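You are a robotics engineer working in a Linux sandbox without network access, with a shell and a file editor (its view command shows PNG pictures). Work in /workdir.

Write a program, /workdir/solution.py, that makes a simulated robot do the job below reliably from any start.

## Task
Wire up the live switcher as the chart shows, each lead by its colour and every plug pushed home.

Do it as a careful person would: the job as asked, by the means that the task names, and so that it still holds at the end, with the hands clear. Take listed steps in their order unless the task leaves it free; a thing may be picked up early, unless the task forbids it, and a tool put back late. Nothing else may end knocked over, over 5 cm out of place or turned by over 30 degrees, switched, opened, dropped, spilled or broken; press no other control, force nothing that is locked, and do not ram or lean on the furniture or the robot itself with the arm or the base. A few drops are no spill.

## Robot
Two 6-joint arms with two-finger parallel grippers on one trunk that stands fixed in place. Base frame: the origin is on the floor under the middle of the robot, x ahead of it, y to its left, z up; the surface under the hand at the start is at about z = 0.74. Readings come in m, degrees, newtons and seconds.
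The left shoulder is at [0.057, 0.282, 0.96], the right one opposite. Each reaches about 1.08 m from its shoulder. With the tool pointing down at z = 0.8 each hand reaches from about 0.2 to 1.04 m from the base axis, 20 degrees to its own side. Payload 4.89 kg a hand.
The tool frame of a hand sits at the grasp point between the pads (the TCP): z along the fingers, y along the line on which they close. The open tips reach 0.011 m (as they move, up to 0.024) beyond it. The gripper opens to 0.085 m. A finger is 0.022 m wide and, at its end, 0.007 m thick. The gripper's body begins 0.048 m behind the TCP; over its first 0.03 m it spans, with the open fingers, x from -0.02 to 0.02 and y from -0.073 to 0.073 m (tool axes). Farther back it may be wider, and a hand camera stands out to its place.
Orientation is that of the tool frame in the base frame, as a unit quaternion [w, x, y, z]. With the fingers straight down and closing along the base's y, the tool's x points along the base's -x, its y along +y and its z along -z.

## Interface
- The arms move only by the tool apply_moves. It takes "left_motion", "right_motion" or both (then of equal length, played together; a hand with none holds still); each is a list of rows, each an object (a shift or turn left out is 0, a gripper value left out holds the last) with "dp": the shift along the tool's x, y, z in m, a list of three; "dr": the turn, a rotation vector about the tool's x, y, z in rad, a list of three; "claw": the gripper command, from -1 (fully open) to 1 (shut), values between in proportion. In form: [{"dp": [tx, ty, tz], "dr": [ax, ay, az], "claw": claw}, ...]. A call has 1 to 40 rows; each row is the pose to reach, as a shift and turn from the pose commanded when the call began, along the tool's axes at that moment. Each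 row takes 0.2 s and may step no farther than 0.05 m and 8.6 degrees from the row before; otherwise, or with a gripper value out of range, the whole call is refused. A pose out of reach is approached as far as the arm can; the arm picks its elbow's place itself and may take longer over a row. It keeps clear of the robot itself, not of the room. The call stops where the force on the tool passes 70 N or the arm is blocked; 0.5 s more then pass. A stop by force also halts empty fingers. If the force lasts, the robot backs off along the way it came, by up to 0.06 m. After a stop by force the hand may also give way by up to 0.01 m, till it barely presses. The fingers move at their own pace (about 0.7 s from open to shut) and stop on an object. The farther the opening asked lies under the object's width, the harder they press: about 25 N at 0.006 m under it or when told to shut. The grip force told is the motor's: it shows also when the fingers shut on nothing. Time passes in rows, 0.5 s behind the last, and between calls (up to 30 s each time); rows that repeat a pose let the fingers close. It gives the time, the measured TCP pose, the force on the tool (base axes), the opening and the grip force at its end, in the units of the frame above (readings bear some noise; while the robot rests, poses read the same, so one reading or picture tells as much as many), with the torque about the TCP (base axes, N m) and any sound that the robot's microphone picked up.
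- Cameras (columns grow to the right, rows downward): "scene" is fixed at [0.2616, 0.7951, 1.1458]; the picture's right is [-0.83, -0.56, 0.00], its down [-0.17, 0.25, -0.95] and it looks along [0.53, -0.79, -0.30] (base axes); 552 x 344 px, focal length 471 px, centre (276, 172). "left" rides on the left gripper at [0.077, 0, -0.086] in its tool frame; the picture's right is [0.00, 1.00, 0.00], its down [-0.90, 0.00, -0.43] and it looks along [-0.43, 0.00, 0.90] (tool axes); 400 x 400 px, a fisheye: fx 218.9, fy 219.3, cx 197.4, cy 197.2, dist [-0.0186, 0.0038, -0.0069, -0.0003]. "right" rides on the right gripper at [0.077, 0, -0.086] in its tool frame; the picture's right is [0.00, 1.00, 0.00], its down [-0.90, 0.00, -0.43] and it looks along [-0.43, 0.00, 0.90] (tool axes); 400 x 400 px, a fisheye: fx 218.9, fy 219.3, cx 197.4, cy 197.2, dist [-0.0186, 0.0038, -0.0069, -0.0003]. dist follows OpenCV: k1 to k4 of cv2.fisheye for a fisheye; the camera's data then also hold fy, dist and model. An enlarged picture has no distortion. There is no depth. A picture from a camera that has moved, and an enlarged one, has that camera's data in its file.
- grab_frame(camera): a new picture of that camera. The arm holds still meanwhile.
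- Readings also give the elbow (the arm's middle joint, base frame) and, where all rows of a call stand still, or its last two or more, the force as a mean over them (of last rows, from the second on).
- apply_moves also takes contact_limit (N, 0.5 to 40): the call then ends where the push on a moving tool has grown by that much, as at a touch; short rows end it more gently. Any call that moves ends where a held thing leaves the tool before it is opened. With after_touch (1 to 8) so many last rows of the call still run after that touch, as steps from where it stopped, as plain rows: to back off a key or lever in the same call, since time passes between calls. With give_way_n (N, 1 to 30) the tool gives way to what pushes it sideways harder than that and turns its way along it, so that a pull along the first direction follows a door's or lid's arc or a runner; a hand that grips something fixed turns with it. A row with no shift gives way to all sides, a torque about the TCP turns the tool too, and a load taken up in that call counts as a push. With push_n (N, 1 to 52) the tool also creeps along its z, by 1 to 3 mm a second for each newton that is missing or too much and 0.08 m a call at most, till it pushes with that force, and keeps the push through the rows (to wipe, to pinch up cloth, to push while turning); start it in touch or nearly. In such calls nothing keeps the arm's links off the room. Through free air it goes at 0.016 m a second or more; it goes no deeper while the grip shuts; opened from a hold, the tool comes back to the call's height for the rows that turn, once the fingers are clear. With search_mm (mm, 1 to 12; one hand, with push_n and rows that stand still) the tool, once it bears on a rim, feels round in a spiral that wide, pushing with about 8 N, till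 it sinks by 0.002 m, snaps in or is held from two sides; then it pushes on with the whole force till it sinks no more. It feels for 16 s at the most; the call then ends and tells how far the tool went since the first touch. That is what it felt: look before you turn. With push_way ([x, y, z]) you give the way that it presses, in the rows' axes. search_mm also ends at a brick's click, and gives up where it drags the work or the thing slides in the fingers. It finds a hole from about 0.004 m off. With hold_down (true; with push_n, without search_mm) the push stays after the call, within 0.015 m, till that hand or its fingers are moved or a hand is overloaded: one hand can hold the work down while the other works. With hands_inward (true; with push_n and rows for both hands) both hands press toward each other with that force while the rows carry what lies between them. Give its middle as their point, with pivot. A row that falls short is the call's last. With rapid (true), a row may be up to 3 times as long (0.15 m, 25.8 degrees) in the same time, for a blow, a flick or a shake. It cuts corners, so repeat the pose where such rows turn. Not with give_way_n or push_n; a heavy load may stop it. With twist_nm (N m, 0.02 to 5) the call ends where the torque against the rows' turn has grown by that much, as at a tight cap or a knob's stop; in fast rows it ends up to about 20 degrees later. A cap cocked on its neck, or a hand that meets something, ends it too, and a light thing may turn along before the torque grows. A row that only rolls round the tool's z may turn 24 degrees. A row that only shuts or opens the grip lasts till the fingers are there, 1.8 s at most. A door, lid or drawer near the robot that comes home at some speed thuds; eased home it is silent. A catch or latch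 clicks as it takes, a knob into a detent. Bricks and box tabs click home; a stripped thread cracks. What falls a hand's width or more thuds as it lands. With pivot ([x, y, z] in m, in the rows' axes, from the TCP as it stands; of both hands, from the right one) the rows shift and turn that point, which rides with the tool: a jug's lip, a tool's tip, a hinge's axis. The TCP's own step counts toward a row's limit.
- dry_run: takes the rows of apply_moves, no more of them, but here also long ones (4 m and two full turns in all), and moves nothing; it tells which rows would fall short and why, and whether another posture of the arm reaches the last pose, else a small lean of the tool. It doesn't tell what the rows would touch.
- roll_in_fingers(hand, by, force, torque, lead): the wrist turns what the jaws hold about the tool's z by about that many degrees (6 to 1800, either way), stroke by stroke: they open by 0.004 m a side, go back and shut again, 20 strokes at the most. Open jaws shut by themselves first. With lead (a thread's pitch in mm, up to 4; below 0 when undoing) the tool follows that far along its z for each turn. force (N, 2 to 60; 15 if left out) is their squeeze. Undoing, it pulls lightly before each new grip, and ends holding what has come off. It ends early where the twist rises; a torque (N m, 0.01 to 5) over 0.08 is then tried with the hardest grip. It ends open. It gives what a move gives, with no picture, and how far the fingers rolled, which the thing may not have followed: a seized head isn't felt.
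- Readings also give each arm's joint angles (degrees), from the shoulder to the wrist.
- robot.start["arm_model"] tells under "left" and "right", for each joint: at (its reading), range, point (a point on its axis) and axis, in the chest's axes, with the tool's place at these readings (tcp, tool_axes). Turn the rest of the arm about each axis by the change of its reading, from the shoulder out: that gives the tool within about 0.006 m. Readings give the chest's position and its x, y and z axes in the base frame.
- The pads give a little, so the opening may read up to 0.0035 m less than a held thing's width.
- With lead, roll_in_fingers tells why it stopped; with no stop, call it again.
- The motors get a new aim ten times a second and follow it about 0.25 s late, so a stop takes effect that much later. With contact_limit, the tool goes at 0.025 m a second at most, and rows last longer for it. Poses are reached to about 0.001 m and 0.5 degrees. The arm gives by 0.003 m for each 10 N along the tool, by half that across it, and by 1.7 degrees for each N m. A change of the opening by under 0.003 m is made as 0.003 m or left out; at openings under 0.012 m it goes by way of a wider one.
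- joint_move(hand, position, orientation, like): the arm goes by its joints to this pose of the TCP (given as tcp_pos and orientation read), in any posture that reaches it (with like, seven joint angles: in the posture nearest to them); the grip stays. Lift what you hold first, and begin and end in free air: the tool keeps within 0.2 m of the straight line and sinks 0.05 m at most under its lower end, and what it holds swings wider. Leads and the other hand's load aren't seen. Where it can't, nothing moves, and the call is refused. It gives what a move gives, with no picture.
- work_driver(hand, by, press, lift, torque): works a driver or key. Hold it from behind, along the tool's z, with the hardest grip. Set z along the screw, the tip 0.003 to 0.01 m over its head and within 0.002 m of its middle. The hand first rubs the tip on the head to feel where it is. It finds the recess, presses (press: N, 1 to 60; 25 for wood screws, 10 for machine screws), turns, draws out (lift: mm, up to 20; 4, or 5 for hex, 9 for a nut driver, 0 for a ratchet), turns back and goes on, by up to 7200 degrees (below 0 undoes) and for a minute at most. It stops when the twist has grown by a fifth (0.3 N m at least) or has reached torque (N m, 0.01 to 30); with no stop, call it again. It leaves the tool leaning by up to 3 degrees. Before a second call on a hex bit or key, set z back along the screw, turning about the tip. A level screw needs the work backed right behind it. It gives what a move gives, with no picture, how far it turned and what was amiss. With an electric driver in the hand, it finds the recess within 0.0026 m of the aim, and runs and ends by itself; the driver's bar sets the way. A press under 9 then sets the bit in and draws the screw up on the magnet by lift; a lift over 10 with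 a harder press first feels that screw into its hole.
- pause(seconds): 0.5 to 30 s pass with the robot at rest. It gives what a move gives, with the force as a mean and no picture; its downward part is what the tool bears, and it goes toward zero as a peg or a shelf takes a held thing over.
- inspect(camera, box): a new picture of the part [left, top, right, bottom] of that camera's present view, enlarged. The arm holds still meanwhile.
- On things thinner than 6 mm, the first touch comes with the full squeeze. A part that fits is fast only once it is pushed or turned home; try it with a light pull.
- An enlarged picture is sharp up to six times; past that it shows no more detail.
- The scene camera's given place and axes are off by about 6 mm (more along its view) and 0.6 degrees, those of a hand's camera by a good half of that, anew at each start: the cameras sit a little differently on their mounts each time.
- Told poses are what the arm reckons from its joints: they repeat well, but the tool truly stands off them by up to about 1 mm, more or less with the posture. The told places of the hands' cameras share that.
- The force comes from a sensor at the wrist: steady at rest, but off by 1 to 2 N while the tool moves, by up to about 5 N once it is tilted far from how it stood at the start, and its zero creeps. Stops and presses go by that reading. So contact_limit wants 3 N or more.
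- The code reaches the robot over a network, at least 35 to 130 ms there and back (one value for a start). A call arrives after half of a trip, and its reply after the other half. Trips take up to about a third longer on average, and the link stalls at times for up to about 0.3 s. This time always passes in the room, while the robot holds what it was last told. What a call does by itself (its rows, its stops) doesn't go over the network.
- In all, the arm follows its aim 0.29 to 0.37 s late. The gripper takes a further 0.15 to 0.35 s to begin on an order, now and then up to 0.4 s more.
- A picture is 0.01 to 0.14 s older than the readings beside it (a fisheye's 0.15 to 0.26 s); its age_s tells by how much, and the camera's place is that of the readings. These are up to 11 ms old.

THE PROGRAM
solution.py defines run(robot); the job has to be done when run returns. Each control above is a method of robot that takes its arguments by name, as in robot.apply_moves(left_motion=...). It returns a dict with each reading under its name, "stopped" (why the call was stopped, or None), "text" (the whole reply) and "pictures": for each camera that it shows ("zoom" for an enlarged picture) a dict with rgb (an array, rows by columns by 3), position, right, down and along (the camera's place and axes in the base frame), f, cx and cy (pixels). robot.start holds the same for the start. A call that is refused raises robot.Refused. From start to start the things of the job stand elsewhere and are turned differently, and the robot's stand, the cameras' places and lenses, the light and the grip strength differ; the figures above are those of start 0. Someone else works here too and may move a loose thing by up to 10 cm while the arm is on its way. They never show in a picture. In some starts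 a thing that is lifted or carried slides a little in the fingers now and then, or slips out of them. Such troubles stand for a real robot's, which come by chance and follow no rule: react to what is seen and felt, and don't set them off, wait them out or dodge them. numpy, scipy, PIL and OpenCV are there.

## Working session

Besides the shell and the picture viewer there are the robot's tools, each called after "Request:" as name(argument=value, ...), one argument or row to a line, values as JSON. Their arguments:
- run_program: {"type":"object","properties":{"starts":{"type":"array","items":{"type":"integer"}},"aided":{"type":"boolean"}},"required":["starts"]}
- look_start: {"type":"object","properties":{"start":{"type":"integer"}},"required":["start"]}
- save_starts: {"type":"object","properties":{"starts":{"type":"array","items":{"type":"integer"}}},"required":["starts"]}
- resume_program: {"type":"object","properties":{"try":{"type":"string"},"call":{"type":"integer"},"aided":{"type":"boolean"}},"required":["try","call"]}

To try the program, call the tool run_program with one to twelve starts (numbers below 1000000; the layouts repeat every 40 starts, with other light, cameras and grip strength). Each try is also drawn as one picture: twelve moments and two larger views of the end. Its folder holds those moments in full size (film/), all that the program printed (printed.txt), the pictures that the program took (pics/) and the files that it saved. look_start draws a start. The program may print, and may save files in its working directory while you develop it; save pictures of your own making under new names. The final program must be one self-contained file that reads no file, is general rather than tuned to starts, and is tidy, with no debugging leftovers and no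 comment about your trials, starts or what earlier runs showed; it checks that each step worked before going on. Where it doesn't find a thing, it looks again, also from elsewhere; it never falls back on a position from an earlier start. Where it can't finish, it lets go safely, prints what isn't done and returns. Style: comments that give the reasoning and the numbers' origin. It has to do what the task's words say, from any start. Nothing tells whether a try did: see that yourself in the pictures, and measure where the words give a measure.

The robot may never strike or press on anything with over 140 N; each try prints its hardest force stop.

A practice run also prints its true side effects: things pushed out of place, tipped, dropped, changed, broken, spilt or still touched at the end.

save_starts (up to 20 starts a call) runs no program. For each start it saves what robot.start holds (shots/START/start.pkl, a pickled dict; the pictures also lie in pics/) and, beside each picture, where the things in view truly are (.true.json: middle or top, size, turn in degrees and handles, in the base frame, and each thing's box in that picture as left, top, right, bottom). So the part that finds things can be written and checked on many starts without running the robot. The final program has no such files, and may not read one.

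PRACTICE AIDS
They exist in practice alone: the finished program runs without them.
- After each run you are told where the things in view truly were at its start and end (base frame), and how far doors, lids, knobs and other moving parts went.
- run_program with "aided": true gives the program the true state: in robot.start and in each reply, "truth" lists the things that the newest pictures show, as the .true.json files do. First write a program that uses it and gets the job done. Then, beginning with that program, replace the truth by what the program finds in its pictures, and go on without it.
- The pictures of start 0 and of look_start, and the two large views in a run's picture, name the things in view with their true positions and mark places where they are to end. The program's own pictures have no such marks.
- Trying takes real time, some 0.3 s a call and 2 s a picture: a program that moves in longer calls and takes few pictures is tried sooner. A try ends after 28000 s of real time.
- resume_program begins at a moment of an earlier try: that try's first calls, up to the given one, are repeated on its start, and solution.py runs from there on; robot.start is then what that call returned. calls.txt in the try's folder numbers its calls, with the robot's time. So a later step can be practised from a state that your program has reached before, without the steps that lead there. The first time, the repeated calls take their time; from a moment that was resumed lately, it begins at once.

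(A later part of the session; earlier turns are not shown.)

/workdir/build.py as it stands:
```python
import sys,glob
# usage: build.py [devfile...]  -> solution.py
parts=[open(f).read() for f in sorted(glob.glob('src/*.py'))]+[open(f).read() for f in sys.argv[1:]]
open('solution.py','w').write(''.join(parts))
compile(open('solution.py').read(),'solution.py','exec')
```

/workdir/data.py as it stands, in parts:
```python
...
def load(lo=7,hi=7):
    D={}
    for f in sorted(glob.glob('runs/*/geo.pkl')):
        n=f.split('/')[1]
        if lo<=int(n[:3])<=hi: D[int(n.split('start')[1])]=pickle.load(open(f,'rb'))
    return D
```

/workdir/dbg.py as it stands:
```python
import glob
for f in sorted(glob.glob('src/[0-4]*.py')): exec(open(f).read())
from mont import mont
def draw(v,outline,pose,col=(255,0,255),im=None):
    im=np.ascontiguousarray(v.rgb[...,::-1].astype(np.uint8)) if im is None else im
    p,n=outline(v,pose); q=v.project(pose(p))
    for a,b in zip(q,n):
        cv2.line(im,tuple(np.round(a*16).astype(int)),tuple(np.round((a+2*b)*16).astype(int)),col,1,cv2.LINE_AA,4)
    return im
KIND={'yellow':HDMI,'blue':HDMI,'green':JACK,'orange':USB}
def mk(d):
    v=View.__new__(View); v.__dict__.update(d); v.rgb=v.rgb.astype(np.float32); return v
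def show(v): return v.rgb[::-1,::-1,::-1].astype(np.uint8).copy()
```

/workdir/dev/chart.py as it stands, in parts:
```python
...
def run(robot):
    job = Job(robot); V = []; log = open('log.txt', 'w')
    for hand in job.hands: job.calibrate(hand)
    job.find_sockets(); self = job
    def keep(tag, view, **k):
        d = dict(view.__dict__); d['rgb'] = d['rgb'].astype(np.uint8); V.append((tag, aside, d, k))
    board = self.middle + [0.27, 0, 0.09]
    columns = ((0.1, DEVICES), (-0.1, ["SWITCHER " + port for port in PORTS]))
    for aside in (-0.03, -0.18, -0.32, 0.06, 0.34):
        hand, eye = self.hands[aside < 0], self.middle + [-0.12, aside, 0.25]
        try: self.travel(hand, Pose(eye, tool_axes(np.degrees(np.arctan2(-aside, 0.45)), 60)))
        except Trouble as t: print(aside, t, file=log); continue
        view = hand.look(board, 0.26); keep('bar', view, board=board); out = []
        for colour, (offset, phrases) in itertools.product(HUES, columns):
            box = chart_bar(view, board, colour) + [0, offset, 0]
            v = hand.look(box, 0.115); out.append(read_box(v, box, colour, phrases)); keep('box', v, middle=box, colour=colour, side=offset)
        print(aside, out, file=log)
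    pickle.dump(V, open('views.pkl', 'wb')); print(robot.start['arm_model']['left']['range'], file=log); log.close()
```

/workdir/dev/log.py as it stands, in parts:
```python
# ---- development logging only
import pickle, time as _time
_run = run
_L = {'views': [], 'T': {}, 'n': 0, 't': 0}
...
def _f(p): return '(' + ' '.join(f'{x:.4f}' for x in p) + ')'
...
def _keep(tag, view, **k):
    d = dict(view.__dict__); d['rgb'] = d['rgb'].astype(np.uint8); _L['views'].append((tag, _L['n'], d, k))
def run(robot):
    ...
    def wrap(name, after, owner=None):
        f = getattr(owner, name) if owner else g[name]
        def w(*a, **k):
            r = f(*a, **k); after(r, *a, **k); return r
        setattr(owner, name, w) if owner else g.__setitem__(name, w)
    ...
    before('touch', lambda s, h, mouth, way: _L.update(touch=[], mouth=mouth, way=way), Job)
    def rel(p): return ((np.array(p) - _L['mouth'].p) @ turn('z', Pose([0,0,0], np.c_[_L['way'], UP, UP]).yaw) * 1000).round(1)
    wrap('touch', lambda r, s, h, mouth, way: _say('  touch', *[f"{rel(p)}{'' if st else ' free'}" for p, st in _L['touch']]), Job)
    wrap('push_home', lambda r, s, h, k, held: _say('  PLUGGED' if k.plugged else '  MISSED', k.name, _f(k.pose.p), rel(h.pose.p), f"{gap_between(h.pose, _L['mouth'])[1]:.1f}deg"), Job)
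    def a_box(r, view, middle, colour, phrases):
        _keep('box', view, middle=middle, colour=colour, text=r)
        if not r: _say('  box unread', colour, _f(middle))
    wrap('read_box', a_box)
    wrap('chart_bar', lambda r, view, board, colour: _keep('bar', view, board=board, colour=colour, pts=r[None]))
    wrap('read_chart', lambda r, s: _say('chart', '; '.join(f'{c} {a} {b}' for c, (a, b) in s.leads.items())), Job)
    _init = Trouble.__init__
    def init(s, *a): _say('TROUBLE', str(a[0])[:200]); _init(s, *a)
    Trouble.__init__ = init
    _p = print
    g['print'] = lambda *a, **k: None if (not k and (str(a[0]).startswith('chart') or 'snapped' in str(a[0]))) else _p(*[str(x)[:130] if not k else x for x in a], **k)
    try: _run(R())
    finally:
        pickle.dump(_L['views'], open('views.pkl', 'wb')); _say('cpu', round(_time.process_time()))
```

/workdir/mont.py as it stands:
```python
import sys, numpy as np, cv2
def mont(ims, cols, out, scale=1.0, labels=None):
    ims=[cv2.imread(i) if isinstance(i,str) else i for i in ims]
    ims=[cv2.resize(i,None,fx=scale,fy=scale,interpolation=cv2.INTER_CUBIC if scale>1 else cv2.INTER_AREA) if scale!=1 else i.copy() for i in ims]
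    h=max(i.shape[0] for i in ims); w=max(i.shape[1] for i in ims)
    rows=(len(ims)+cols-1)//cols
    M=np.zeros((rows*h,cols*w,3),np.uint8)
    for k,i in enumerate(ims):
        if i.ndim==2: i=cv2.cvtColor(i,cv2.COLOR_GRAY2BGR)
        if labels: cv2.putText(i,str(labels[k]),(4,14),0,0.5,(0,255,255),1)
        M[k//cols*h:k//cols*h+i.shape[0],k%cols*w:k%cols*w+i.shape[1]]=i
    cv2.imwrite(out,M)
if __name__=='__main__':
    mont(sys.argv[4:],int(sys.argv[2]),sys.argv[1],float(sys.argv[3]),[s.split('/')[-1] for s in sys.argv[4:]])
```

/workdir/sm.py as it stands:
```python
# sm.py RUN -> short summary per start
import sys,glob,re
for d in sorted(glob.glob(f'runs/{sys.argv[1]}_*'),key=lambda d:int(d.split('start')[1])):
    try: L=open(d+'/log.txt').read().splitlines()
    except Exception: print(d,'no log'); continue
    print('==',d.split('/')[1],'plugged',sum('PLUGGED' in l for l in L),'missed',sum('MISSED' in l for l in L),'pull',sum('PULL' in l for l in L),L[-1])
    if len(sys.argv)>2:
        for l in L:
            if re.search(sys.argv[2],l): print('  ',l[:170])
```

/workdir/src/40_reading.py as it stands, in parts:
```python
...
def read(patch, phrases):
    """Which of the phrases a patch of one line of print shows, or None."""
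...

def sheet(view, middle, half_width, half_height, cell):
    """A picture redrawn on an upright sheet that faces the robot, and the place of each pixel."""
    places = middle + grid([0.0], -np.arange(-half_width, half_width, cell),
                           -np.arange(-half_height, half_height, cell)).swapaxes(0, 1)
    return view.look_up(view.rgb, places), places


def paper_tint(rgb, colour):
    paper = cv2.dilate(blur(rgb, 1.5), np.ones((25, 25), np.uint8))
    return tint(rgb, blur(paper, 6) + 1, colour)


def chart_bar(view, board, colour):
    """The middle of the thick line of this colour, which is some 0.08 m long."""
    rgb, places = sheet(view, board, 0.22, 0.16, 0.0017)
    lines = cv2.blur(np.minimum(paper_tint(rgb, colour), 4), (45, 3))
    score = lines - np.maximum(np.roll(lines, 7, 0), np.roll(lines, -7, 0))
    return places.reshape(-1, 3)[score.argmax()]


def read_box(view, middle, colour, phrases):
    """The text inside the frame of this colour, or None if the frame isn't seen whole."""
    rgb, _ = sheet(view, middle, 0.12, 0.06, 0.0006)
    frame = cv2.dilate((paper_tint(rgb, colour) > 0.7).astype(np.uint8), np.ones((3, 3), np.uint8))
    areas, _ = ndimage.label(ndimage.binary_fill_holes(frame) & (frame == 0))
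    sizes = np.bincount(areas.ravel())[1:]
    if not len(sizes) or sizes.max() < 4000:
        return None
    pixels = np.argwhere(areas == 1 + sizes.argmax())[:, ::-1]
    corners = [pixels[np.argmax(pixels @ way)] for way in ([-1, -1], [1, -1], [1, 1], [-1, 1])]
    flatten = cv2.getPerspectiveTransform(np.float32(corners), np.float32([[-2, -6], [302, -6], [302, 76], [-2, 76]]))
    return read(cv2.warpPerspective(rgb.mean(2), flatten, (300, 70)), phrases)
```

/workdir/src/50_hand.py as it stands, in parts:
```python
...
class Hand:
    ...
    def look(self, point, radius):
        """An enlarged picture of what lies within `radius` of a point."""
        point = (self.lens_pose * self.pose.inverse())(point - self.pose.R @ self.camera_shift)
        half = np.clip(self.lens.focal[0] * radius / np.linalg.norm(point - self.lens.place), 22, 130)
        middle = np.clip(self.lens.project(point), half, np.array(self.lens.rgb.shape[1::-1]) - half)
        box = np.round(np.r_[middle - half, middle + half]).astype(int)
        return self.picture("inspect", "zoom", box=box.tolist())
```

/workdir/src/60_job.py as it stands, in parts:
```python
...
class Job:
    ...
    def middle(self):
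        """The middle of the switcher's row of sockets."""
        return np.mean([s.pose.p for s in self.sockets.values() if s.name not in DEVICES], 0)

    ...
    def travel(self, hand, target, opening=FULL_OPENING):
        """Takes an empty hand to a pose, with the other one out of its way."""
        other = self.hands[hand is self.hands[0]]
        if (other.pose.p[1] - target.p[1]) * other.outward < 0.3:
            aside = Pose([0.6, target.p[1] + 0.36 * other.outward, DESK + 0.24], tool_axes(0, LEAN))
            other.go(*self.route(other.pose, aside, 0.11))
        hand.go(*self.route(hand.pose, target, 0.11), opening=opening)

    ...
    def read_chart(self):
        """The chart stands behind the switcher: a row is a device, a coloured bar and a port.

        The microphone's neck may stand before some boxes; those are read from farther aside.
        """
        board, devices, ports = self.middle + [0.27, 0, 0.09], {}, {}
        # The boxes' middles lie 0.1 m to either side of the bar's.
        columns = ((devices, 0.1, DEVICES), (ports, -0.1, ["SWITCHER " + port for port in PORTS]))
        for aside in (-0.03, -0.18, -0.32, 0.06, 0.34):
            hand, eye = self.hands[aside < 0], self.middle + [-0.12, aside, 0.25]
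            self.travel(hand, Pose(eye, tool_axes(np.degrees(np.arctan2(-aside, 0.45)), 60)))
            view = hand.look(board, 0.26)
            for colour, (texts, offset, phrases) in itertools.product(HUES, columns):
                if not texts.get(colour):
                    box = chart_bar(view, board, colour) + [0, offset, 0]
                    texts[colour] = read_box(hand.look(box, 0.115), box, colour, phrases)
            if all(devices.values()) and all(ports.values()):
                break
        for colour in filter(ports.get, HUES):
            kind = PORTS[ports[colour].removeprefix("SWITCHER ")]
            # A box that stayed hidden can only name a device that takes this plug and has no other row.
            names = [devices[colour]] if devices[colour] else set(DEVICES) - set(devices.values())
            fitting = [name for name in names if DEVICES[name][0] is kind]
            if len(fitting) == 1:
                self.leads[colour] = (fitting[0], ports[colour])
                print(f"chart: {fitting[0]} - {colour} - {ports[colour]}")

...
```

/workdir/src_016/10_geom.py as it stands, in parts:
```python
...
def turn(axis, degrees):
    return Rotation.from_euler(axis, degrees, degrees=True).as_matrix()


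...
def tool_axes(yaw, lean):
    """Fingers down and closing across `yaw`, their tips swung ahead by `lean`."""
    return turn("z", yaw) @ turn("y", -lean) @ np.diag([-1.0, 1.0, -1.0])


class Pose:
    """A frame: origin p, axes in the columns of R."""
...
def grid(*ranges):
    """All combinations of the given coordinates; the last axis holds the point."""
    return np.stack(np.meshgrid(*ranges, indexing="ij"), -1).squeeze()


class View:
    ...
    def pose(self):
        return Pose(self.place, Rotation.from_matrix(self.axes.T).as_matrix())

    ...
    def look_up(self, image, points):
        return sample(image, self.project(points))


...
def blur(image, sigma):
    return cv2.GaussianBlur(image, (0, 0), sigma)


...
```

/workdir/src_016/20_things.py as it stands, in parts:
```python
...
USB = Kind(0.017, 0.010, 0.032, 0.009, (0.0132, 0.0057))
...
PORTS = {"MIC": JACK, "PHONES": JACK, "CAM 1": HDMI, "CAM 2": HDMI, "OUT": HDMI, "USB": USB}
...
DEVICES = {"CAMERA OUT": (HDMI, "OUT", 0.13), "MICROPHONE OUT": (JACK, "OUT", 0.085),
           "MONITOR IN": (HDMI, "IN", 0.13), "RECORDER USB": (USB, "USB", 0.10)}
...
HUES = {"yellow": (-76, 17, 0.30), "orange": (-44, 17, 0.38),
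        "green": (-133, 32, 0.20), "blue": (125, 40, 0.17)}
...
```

View /workdir/v/a.png

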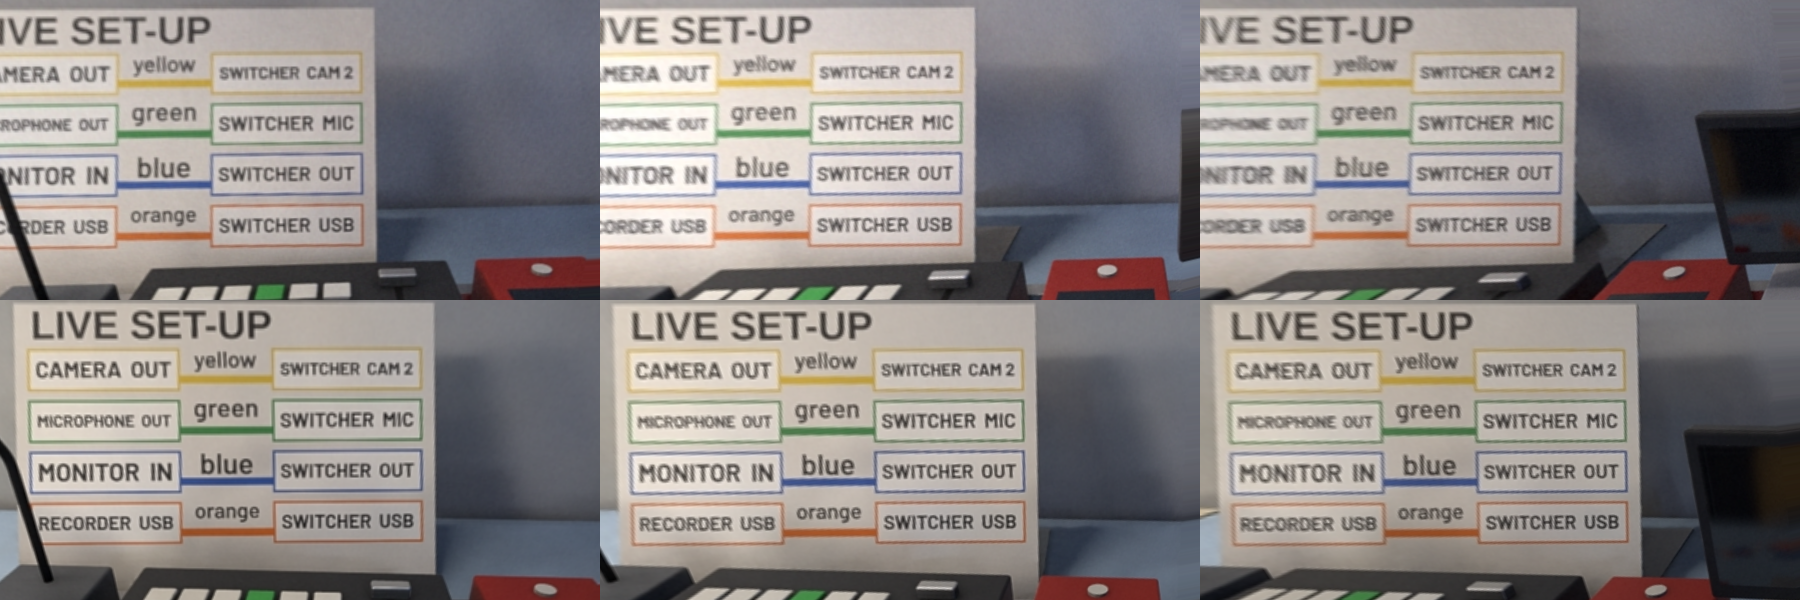

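```bash
cd /workdir && cat > ed.py <<'E'
def sub(path, old, new):
    s=open(path).read(); assert s.count(old)==1,(path,s.count(old),old[:60]); open(path,'w').write(s.replace(old,new))
def between(path, a, b, new):
    s=open(path).read(); i=s.index(a); j=s.index(b,i) if b else len(s); open(path,'w').write(s[:i]+new+s[j:])
E
python3 - <<'E'
from ed import *
p='src/40_reading.py'
between(p,'def sheet','def paper_tint','''def sheet(view, pose, half_width, half_height, cell):
    """A picture redrawn as seen from straight before a pose's y-z plane, and each pixel's place."""
    places = pose(grid([0.0], -np.arange(-half_width, half_width, cell),
                       -np.arange(-half_height, half_height, cell)).swapaxes(0, 1))
    return view.look_up(view.rgb, places), places


''')
between(p,'def chart_bar','    frame = cv2','''def chart_bar(view, board, colour):
    """The middle of the line of this colour that is 0.09 m long and 0.007 m thick."""
    rgb, places = sheet(view, board, 0.28, 0.14, 0.0018)
    lines = cv2.blur(np.minimum(paper_tint(rgb, colour), 4), (51, 3))
    score = lines - np.maximum(np.roll(lines, 6, 0), np.roll(lines, -6, 0))
    return Pose(places.reshape(-1, 3)[score.argmax()], board.R)


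def read_box(view, box, colour, phrases):
    """The text inside a frame of this colour (0.15 by 0.04 m), or None if that isn't seen whole."""
    rgb, _ = sheet(view, box, 0.11, 0.045, 0.0006)
''')
p='src/60_job.py'
between(p,'        board, devices, ports =','            if all(devices','''        board, devices, ports = Pose(self.middle + [0.25, 0.04, 0.1], turn("y", 30)), {}, {}   # it leans back
        # The boxes' middles lie 0.12 m to either side of the bar's, and a little higher.
        columns = ((devices, 0.12, DEVICES), (ports, -0.12, ["SWITCHER " + port for port in PORTS]))
        for aside in (-0.03, -0.18, -0.32, 0.1, 0.34):
            hand, eye = self.hands[aside < 0], self.middle + [-0.12, aside, 0.25]
            self.travel(hand, Pose(eye, tool_axes(np.degrees(np.arctan2(0.04 - aside, 0.45)), 60)))
            view = hand.look(board.p, 0.28)
            for colour, (texts, offset, phrases) in itertools.product(HUES, columns):
                if not texts.get(colour):
                    box = chart_bar(view, board, colour) * Pose([0, offset, 0.01])
                    texts[colour] = read_box(hand.look(box.p, 0.115), box, colour, phrases)
''')
p='dev/chart.py'
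sub(p,'board = self.middle + [0.27, 0, 0.09]','board = Pose(self.middle + [0.25, 0.04, 0.1], turn("y", 30))')
sub(p,'((0.1, DEVICES), (-0.1,','((0.12, DEVICES), (-0.12,')
sub(p,'0.06, 0.34','0.1, 0.34'); sub(p,'arctan2(-aside','arctan2(0.04 - aside')
sub(p,"hand.look(board, 0.26); keep('bar', view, board=board)","hand.look(board.p, 0.28); keep('bar', view, board=(board.p, board.R))")
sub(p,'+ [0, offset, 0]','* Pose([0, offset, 0.01])'); sub(p,'hand.look(box, 0.115)','hand.look(box.p, 0.115)'); sub(p,'middle=box','middle=(box.p, box.R)')
sub(p,"print(aside, out, file=log)","print(aside, ''.join('.' if o is None else '+' if o == w else 'X' for o, w in zip(out, WANT)), (box.p - board.p + [0, .12, 0]).round(2), file=log)")
sub(p,"import pickle","import pickle\nWANT = ['CAMERA OUT', 'SWITCHER CAM 2', 'RECORDER USB', 'SWITCHER USB', 'MICROPHONE OUT', 'SWITCHER MIC', 'MONITOR IN', 'SWITCHER OUT']")
sub(p,"print(robot.start['arm_model']['left']['range'], file=log); ","")
p='dev/log.py'
sub(p,"_keep('box', view, middle=middle,","_keep('box', view, middle=(middle.p, middle.R),"); sub(p,"colour, _f(middle))","colour, _f(middle.p))")
sub(p,"    wrap('chart_bar', lambda r, view, board, colour: _keep('bar', view, board=board, colour=colour, pts=r[None]))\n","")
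E
python3 build.py dev/chart.py && python3 -c "import solution"
```

```text
(no output)
```

Request:
run_program(
  starts=[25,21,19],
  aided=true,
)

```text
start 25: the program ran to its end; ended at 48 s after 82 calls; force stops 0; side effects: none; picture: runs/018_start25/film.png
truly, at the start (base frame, m): yellow lead middle [0.692, 0.289, 0.743]; yellow plug middle [0.809, 0.473, 0.746], turned -96.0 degrees; yellow plug middle [0.771, 0.085, 0.746], turned -96.0 degrees; green lead middle [0.694, 0.232, 0.743]; green plug middle [0.772, 0.336, 0.747], turned -91.0 degrees; green plug middle [0.769, 0.126, 0.747], turned -91.0 degrees; blue lead middle [0.691, -0.165, 0.744]; blue plug middle [0.774, 0.026, 0.746], turned -93.0 degrees; blue plug middle [0.796, -0.361, 0.746], turned -90.0 degrees; orange lead middle [0.684, -0.106, 0.744]; orange plug middle [0.784, -0.033, 0.745], turned -112.0 degrees; orange plug middle [0.707, -0.226, 0.746], turned -111.0 degrees; remote camera middle [0.918, 0.375, 0.817], turned -87.0 degrees; desk microphone middle [0.895, 0.221, 0.872], turned -91.0 degrees
truly, at the end (base frame, m): yellow lead middle [0.692, 0.289, 0.743]; yellow plug middle [0.809, 0.473, 0.746], turned -96.0 degrees; yellow plug middle [0.771, 0.085, 0.746], turned -96.0 degrees; green lead middle [0.694, 0.232, 0.743]; green plug middle [0.772, 0.336, 0.747], turned -91.0 degrees; green plug middle [0.769, 0.126, 0.747], turned -91.0 degrees; blue lead middle [0.691, -0.165, 0.744]; blue plug middle [0.774, 0.026, 0.746], turned -93.0 degrees; blue plug middle [0.796, -0.361, 0.746], turned -90.0 degrees; orange lead middle [0.684, -0.106, 0.744]; orange plug middle [0.784, -0.033, 0.745], turned -112.0 degrees; orange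 plug middle [0.707, -0.226, 0.746], turned -111.0 degrees; monitor middle [0.919, -0.32, 0.842], turned -90.0 degrees; remote camera middle [0.918, 0.375, 0.817], turned -87.0 degrees; desk microphone middle [0.895, 0.221, 0.872], turned -91.0 degrees; recorder middle [0.919, -0.175, 0.775], turned -90.0 degrees

start 21: the program ran to its end; ended at 48 s after 80 calls; force stops 0; side effects: none; picture: runs/018_start21/film.png
truly, at the start (base frame, m): yellow lead middle [0.611, 0.119, 0.743]; yellow plug middle [0.705, 0.316, 0.746], turned -89.0 degrees; yellow plug middle [0.713, -0.074, 0.746], turned -89.0 degrees; green lead middle [0.663, 0.137, 0.743]; green plug middle [0.74, 0.241, 0.747], turned -90.0 degrees; green plug middle [0.738, 0.031, 0.747], turned -90.0 degrees; blue lead middle [0.681, -0.291, 0.744]; blue plug middle [0.78, -0.083, 0.746], turned -92.0 degrees; blue plug middle [0.762, -0.473, 0.746], turned -93.0 degrees; orange lead middle [0.686, -0.252, 0.744]; orange plug middle [0.789, -0.185, 0.745], turned -115.0 degrees; orange plug middle [0.704, -0.374, 0.746], turned -113.0 degrees; monitor middle [0.902, -0.425, 0.842], turned -92.0 degrees; recorder middle [0.919, -0.275, 0.775], turned -90.0 degrees; switcher middle [0.919, -0.07, 0.78], turned -90.0 degrees
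truly, at the end (base frame, m): yellow lead middle [0.611, 0.119, 0.743]; yellow plug middle [0.705, 0.316, 0.746], turned -89.0 degrees; yellow plug middle [0.713, -0.074, 0.746], turned -89.0 degrees; green lead middle [0.663, 0.137, 0.743]; green plug middle [0.74, 0.241, 0.747], turned -90.0 degrees; green plug middle [0.738, 0.031, 0.747], turned -90.0 degrees; blue lead middle [0.681, -0.291, 0.744]; blue plug middle [0.78, -0.083, 0.746], turned -92.0 degrees; blue plug middle [0.762, -0.473, 0.746], turned -93.0 degrees; orange lead middle [0.686, -0.252, 0.744]; orange plug middle [0.789, -0.185, 0.745], turned -115.0 degrees; orange plug middle [0.704, -0.374, 0.746], turned -113.0 degrees; monitor middle [0.902, -0.425, 0.842], turned -92.0 degrees; remote camera middle [0.92, 0.265, 0.817], turned -90.0 degrees; recorder middle [0.919, -0.275, 0.775], turned -90.0 degrees; desk microphone middle [0.92, 0.13, 0.872], turned -90.0 degrees

start 19: the program ran to its end; ended at 51 s after 79 calls; force stops 0; side effects: none; picture: runs/018_start19/film.png
truly, at the start (base frame, m): yellow lead middle [0.588, 0.135, 0.724]; yellow plug middle [0.686, 0.326, 0.748], turned -87.0 degrees; yellow plug middle [0.684, -0.06, 0.748], turned -95.0 degrees; green lead middle [0.716, 0.142, 0.743]; green plug middle [0.788, 0.25, 0.747], turned -88.0 degrees; green plug middle [0.797, 0.04, 0.747], turned -88.0 degrees; blue lead middle [0.69, -0.352, 0.744]; blue plug middle [0.783, -0.156, 0.746], turned -91.0 degrees; blue plug middle [0.784, -0.546, 0.746], turned -90.0 degrees; orange lead middle [0.69, -0.31, 0.744]; orange plug middle [0.742, -0.205, 0.746], turned -89.0 degrees; orange plug middle [0.771, -0.404, 0.745], turned -83.0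 degrees; desk microphone middle [0.885, 0.133, 0.872], turned -84.0 degrees
truly, at the end (base frame, m): yellow lead middle [0.588, 0.135, 0.724]; yellow plug middle [0.686, 0.326, 0.748], turned -87.0 degrees; yellow plug middle [0.684, -0.06, 0.748], turned -95.0 degrees; green lead middle [0.716, 0.142, 0.743]; green plug middle [0.788, 0.25, 0.747], turned -88.0 degrees; green plug middle [0.797, 0.04, 0.747], turned -88.0 degrees; blue lead middle [0.69, -0.352, 0.744]; blue plug middle [0.783, -0.156, 0.746], turned -91.0 degrees; blue plug middle [0.784, -0.546, 0.746], turned -90.0 degrees; orange lead middle [0.69, -0.31, 0.744]; orange plug middle [0.742, -0.205, 0.746], turned -89.0 degrees; orange plug middle [0.771, -0.404, 0.745], turned -83.0 degrees; monitor middle [0.919, -0.42, 0.842], turned -90.0 degrees; remote camera middle [0.92, 0.265, 0.817], turned -90.0 degrees; desk microphone middle [0.885, 0.133, 0.872], turned -84.0 degrees; recorder middle [0.907, -0.268, 0.775], turned -91.0 degrees
```

```bash
cd /workdir && tail -n 9 runs/018_start*/log.txt | cut -c1-200
```

```text
==> runs/018_start19/log.txt <==
-0.03 ++..++++ [-0.01 -0.01 -0.02]
-0.18 ++..++++ [-0.01 -0.01 -0.02]
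-0.32 ++..++++ [-0.01 -0.01 -0.02]
0.1 ++++++++ [-0.01  0.   -0.02]
0.34 +...+..+ [-0.01  0.01 -0.02]

==> runs/018_start21/log.txt <==
-0.03 ++.+++++ [-0.01  0.03 -0.02]
-0.18 ++++++++ [-0.01  0.03 -0.02]
-0.32 ++++++++ [-0.01  0.02 -0.02]
0.1 .+.+.+.+ [-0.01  0.03 -0.02]
0.34 +..+++.+ [-0.01  0.04 -0.02]

==> runs/018_start25/log.txt <==
-0.03 ++.+++.+ [-0.01  0.1  -0.02]
-0.18 ++.+++++ [-0.01  0.1  -0.02]
-0.32 ++..++++ [-0.01  0.1  -0.02]
0.1 .+.+.+.+ [-0.01  0.1  -0.02]
0.34 +..++... [-0.01  0.1  -0.02]
```

```bash
cd /workdir && cat > t17.py <<'E'
from dbg import *
import pickle,sys
ims=[];L=[]
for r in ('018_start19','018_start25'):
    for t,a,d,k in pickle.load(open(f'runs/{r}/views.pkl','rb')):
        if t=='box' and k['colour']=='orange' and a!=0.34:
            v=mk(d); rgb,_=sheet(v,Pose(*k['middle']),0.11,0.045,0.0006)
            m=(np.clip(paper_tint(rgb,'orange')/1.4,0,1)*255).astype(np.uint8)
            ims.append(np.vstack([rgb[...,::-1].astype(np.uint8),cv2.cvtColor(m,cv2.COLOR_GRAY2BGR)]));L.append(f'{r[9:]} {a}')
mont(ims,4,'v/a.png',1,L)
E
python3 t17.py
```

```text
(no output)
```

View /workdir/v/a.png

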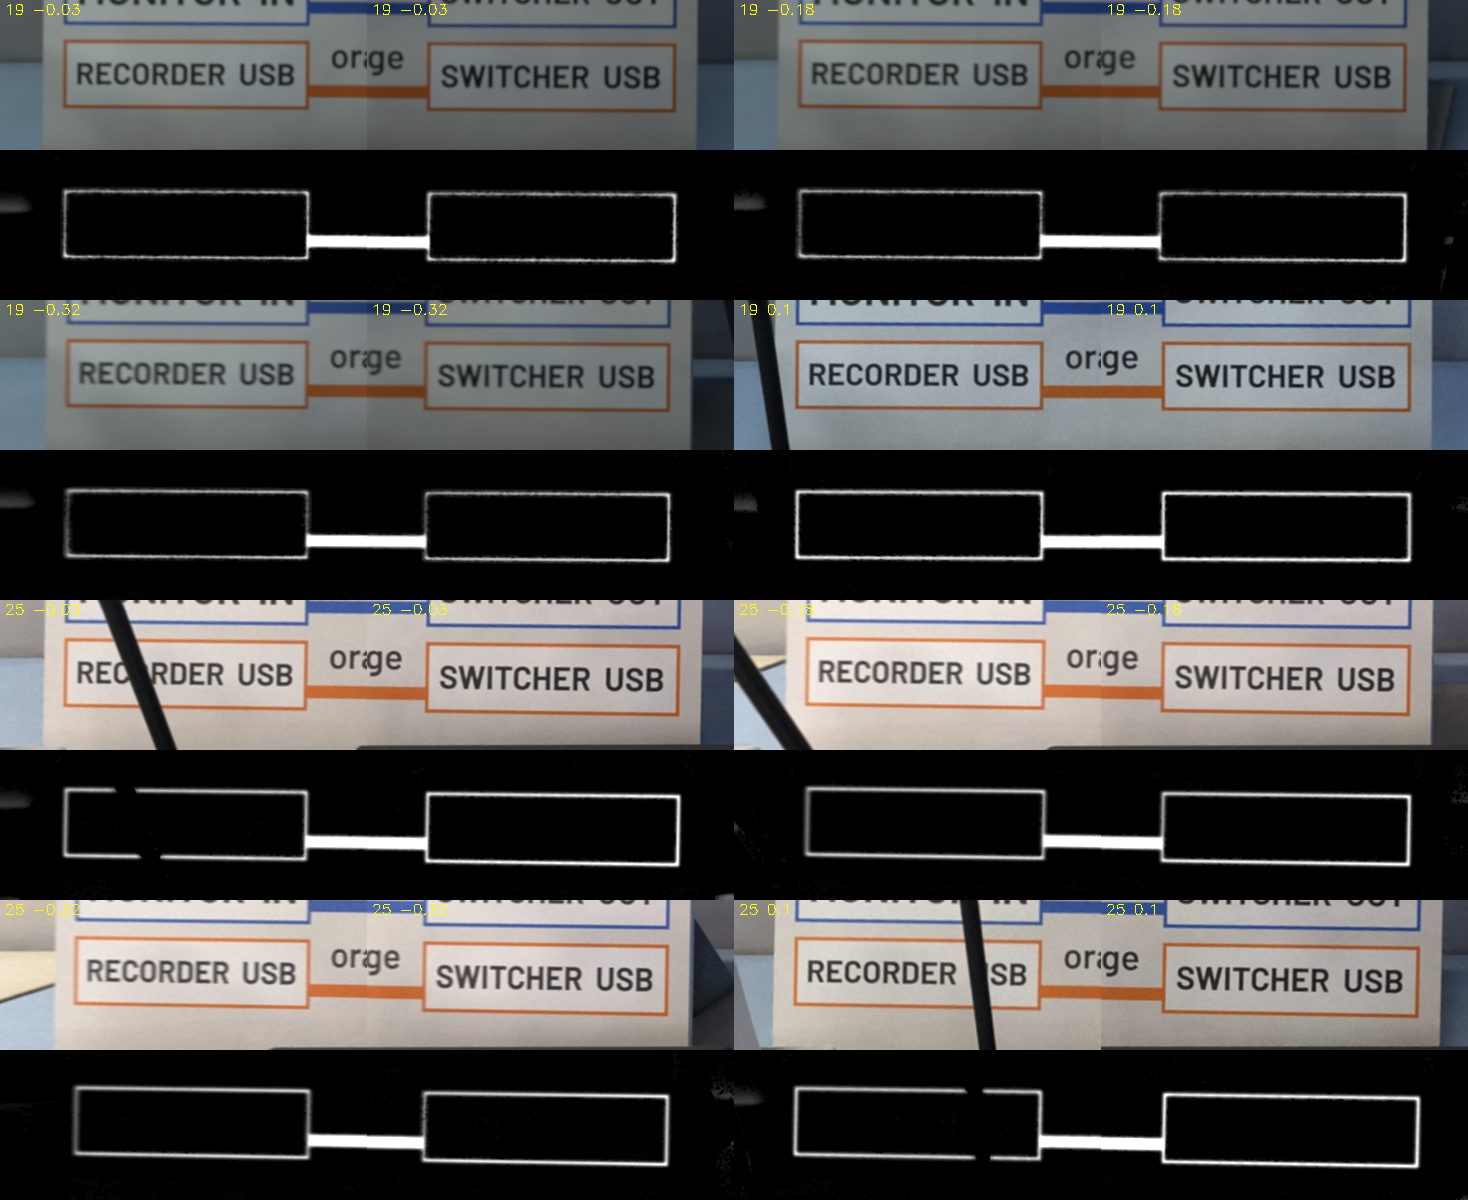

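```bash
cd /workdir && python3 - <<'E'
from ed import *
p='src/40_reading.py'
between(p,'    frame = cv2.dilate((paper_tint','    pixels = np.argwhere','''    for least in (0.7, 0.45, 0.25):     # blur pales a thin line
        frame = ndimage.binary_dilation(paper_tint(rgb, colour) > least, np.ones((3, 3)))
        areas, _ = ndimage.label(ndimage.binary_fill_holes(frame) & ~frame)
        sizes = np.bincount(areas.ravel(), minlength=2)[1:]
        if sizes.max() > 9000:          # well over half of a box
            break
    else:
        return None
''')
E
cat > t18.py <<'E'
from dbg import *
import pickle,sys,glob
W={'yellow':('CAMERA OUT','SWITCHER CAM 2'),'orange':('RECORDER USB','SWITCHER USB'),'green':('MICROPHONE OUT','SWITCHER MIC'),'blue':('MONITOR IN','SWITCHER OUT')}
for r in sorted(glob.glob('runs/018*')):
    out={}
    for t,a,d,k in pickle.load(open(f'{r}/views.pkl','rb')):
        if t=='box':
            o=read_box(mk(d),Pose(*k['middle']),k['colour'],DEVICES if k['side']>0 else ['SWITCHER '+p for p in PORTS])
            out[a]=out.get(a,'')+('.' if o is None else '+' if o==W[k['colour']][k['side']<0] else 'X')
    print(r,out)
E
python3 t18.py; python3 build.py dev/log.py && python3 -c "import solution"
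```

```text
runs/018_start19 {-0.03: '++++++++', -0.18: '++++++++', -0.32: '++++++++', 0.1: '++++++++', 0.34: '+..++.++'}
runs/018_start21 {-0.03: '++.+++++', -0.18: '++++++++', -0.32: '++++++++', 0.1: '.+.+.+.+', 0.34: '+..+++.+'}
runs/018_start25 {-0.03: '++.+++.+', -0.18: '++++++++', -0.32: '++++++++', 0.1: '.+.+.+.+', 0.34: '+..++..+'}
```

Request:
run_program(
  starts=[13],
  aided=true,
)

```text
start 13: the program ran to its end; ended at 554 s after 326 calls; force stops 0; side effects: none; picture: runs/019_start13/film.png
truly, at the start (base frame, m): yellow lead middle [0.699, 0.219, 0.743]; yellow plug middle [0.796, 0.414, 0.746], turned -91.0 degrees; yellow plug middle [0.798, 0.025, 0.746], turned -91.0 degrees; green lead middle [0.701, 0.136, 0.745]; green plug middle [0.674, 0.256, 0.748], turned -44.0 degrees; green plug middle [0.827, 0.142, 0.747], turned -32.0 degrees; blue lead middle [0.678, -0.228, 0.743]; blue plug middle [0.784, -0.038, 0.746], turned -93.0 degrees; blue plug middle [0.766, -0.428, 0.746], turned -93.0 degrees; orange lead middle [0.702, -0.245, 0.743]; orange plug middle [0.777, -0.147, 0.745], turned -95.0 degrees; orange plug middle [0.758, -0.356, 0.745], turned -95.0 degrees
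truly, at the end (base frame, m): yellow lead middle [0.723, 0.138, 0.758]; yellow plug middle [0.834, 0.315, 0.78], turned -90.0 degrees; yellow plug middle [0.834, -0.041, 0.78], turned -90.0 degrees; green lead middle [0.747, 0.13, 0.771]; green plug middle [0.845, 0.18, 0.78], turned -90.0 degrees; green plug middle [0.845, 0.085, 0.78], turned -89.0 degrees; blue lead middle [0.698, -0.219, 0.757]; blue plug middle [0.834, -0.083, 0.78], turned -90.0 degrees; blue plug middle [0.817, -0.37, 0.779], turned -94.0 degrees; orange lead middle [0.749, -0.173, 0.767]; orange plug middle [0.834, -0.125, 0.78], turned -91.0 degrees; orange plug middle [0.834, -0.225, 0.78], turned -90.0 degrees; monitor middle [0.903, -0.375, 0.842], turned -94.0 degrees; desk microphone middle [0.921, 0.18, 0.872], turned -90.0 degrees; remote camera middle [0.92, 0.315, 0.817], turned -90.0 degrees; recorder middle [0.92, -0.225, 0.775], turned -90.0 degrees
once more, as the right hand was stopped in row 4 (right hand): the held thing left the tool
done: every plug is home
```

```bash
cd /workdir && python3 sm.py 019 'CHOOSE|survey|PULL|TROUBLE|MISSED|box|call .*stop'
```

```text
== 019_start13 plugged 8 missed 0 pull 1 [326 t=554] cpu 33
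   [50 t=41] survey y 0.798 0.417 -0, 0.801 0.026 -1; o 0.780 -0.146 -5, 0.760 -0.356 -6; g 0.823 0.135 58, 0.668 0.250 46; b 0.786 -0.036 -3, 0.769 -0.429 -3
   [50 t=41] CHOOSE green SWITCHER MIC (0.8230 0.1352 0.7471) y58.1 p-0.7 r-0.0
   [50 t=41] PULL CLEAR
   [78 t=84] survey y 0.798 0.417 -0, 0.801 0.026 -1; o 0.780 -0.146 -5, 0.760 -0.356 -6; g 0.757 0.106 17, 0.661 0.284 11; b 0.786 -0.036 -3, 0.769 -0.428 -3
   [78 t=84] CHOOSE orange SWITCHER USB (0.7802 -0.1458 0.7447) y-5.2 p0.2 r-0.7
   [107 t=131] survey y 0.799 0.417 -0, 0.801 0.026 -1; o 0.763 -0.352 -25; g 0.757 0.106 17, 0.661 0.285 11; b 0.786 -0.036 -3, 0.769 -0.428 -3
   [107 t=131] CHOOSE orange RECORDER USB (0.7633 -0.3517 0.7449) y-24.9 p1.0 r0.5
   [137 t=179] survey y 0.798 0.417 -0, 0.801 0.026 -1; g 0.757 0.106 17, 0.661 0.285 11; b 0.786 -0.036 -3, 0.769 -0.428 -3
   [137 t=179] CHOOSE green SWITCHER MIC (0.7569 0.1063 0.7458) y17.1 p-0.5 r0.0
   [166 t=227] survey y 0.798 0.417 -0, 0.801 0.026 -1; g 0.665 0.290 54; b 0.786 -0.035 -3, 0.769 -0.428 -3
   [166 t=227] CHOOSE green MICROPHONE OUT (0.6650 0.2900 0.7460) y54.2 p-0.3 r0.0
   [196 t=285] survey y 0.799 0.417 -0, 0.801 0.026 -1; b 0.786 -0.036 -3, 0.769 -0.428 -3
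   [196 t=285] CHOOSE blue SWITCHER OUT (0.7859 -0.0356 0.7453) y-2.8 p0.0 r3.1
   [224 t=335] survey y 0.798 0.417 -0, 0.801 0.026 -1; b 0.769 -0.431 6
   [224 t=335] CHOOSE blue MONITOR IN (0.7688 -0.4305 0.7459) y6.0 p0.2 r0.0
   [247 t=380] survey y 0.799 0.417 -0, 0.801 0.026 -1
   [247 t=380] CHOOSE yellow SWITCHER CAM 2 (0.8010 0.0262 0.7450) y-0.9 p-0.4 r4.0
   [256 t=401]   call {'contact_limit': 6} [0.7924, 0.0258, 0.7962] [0.3, -0.4, 0.6] stopped in row 4 (right hand): the held thing left the tool; the commanded pose is now t
   [256 t=401] TROUBLE the right hand was stopped in row 4 (right hand): the held thing left the tool
   [264 t=416] survey y 0.799 0.417 -0, 0.801 0.025 -0
   [264 t=416] CHOOSE yellow CAMERA OUT (0.7986 0.4172 0.7461) y-0.4 p-0.4 r0.1
   [284 t=463] survey y 0.802 0.020 26
   [284 t=463] CHOOSE yellow SWITCHER CAM 2 (0.8025 0.0200 0.7453) y25.6 p-0.7 r2.5
```

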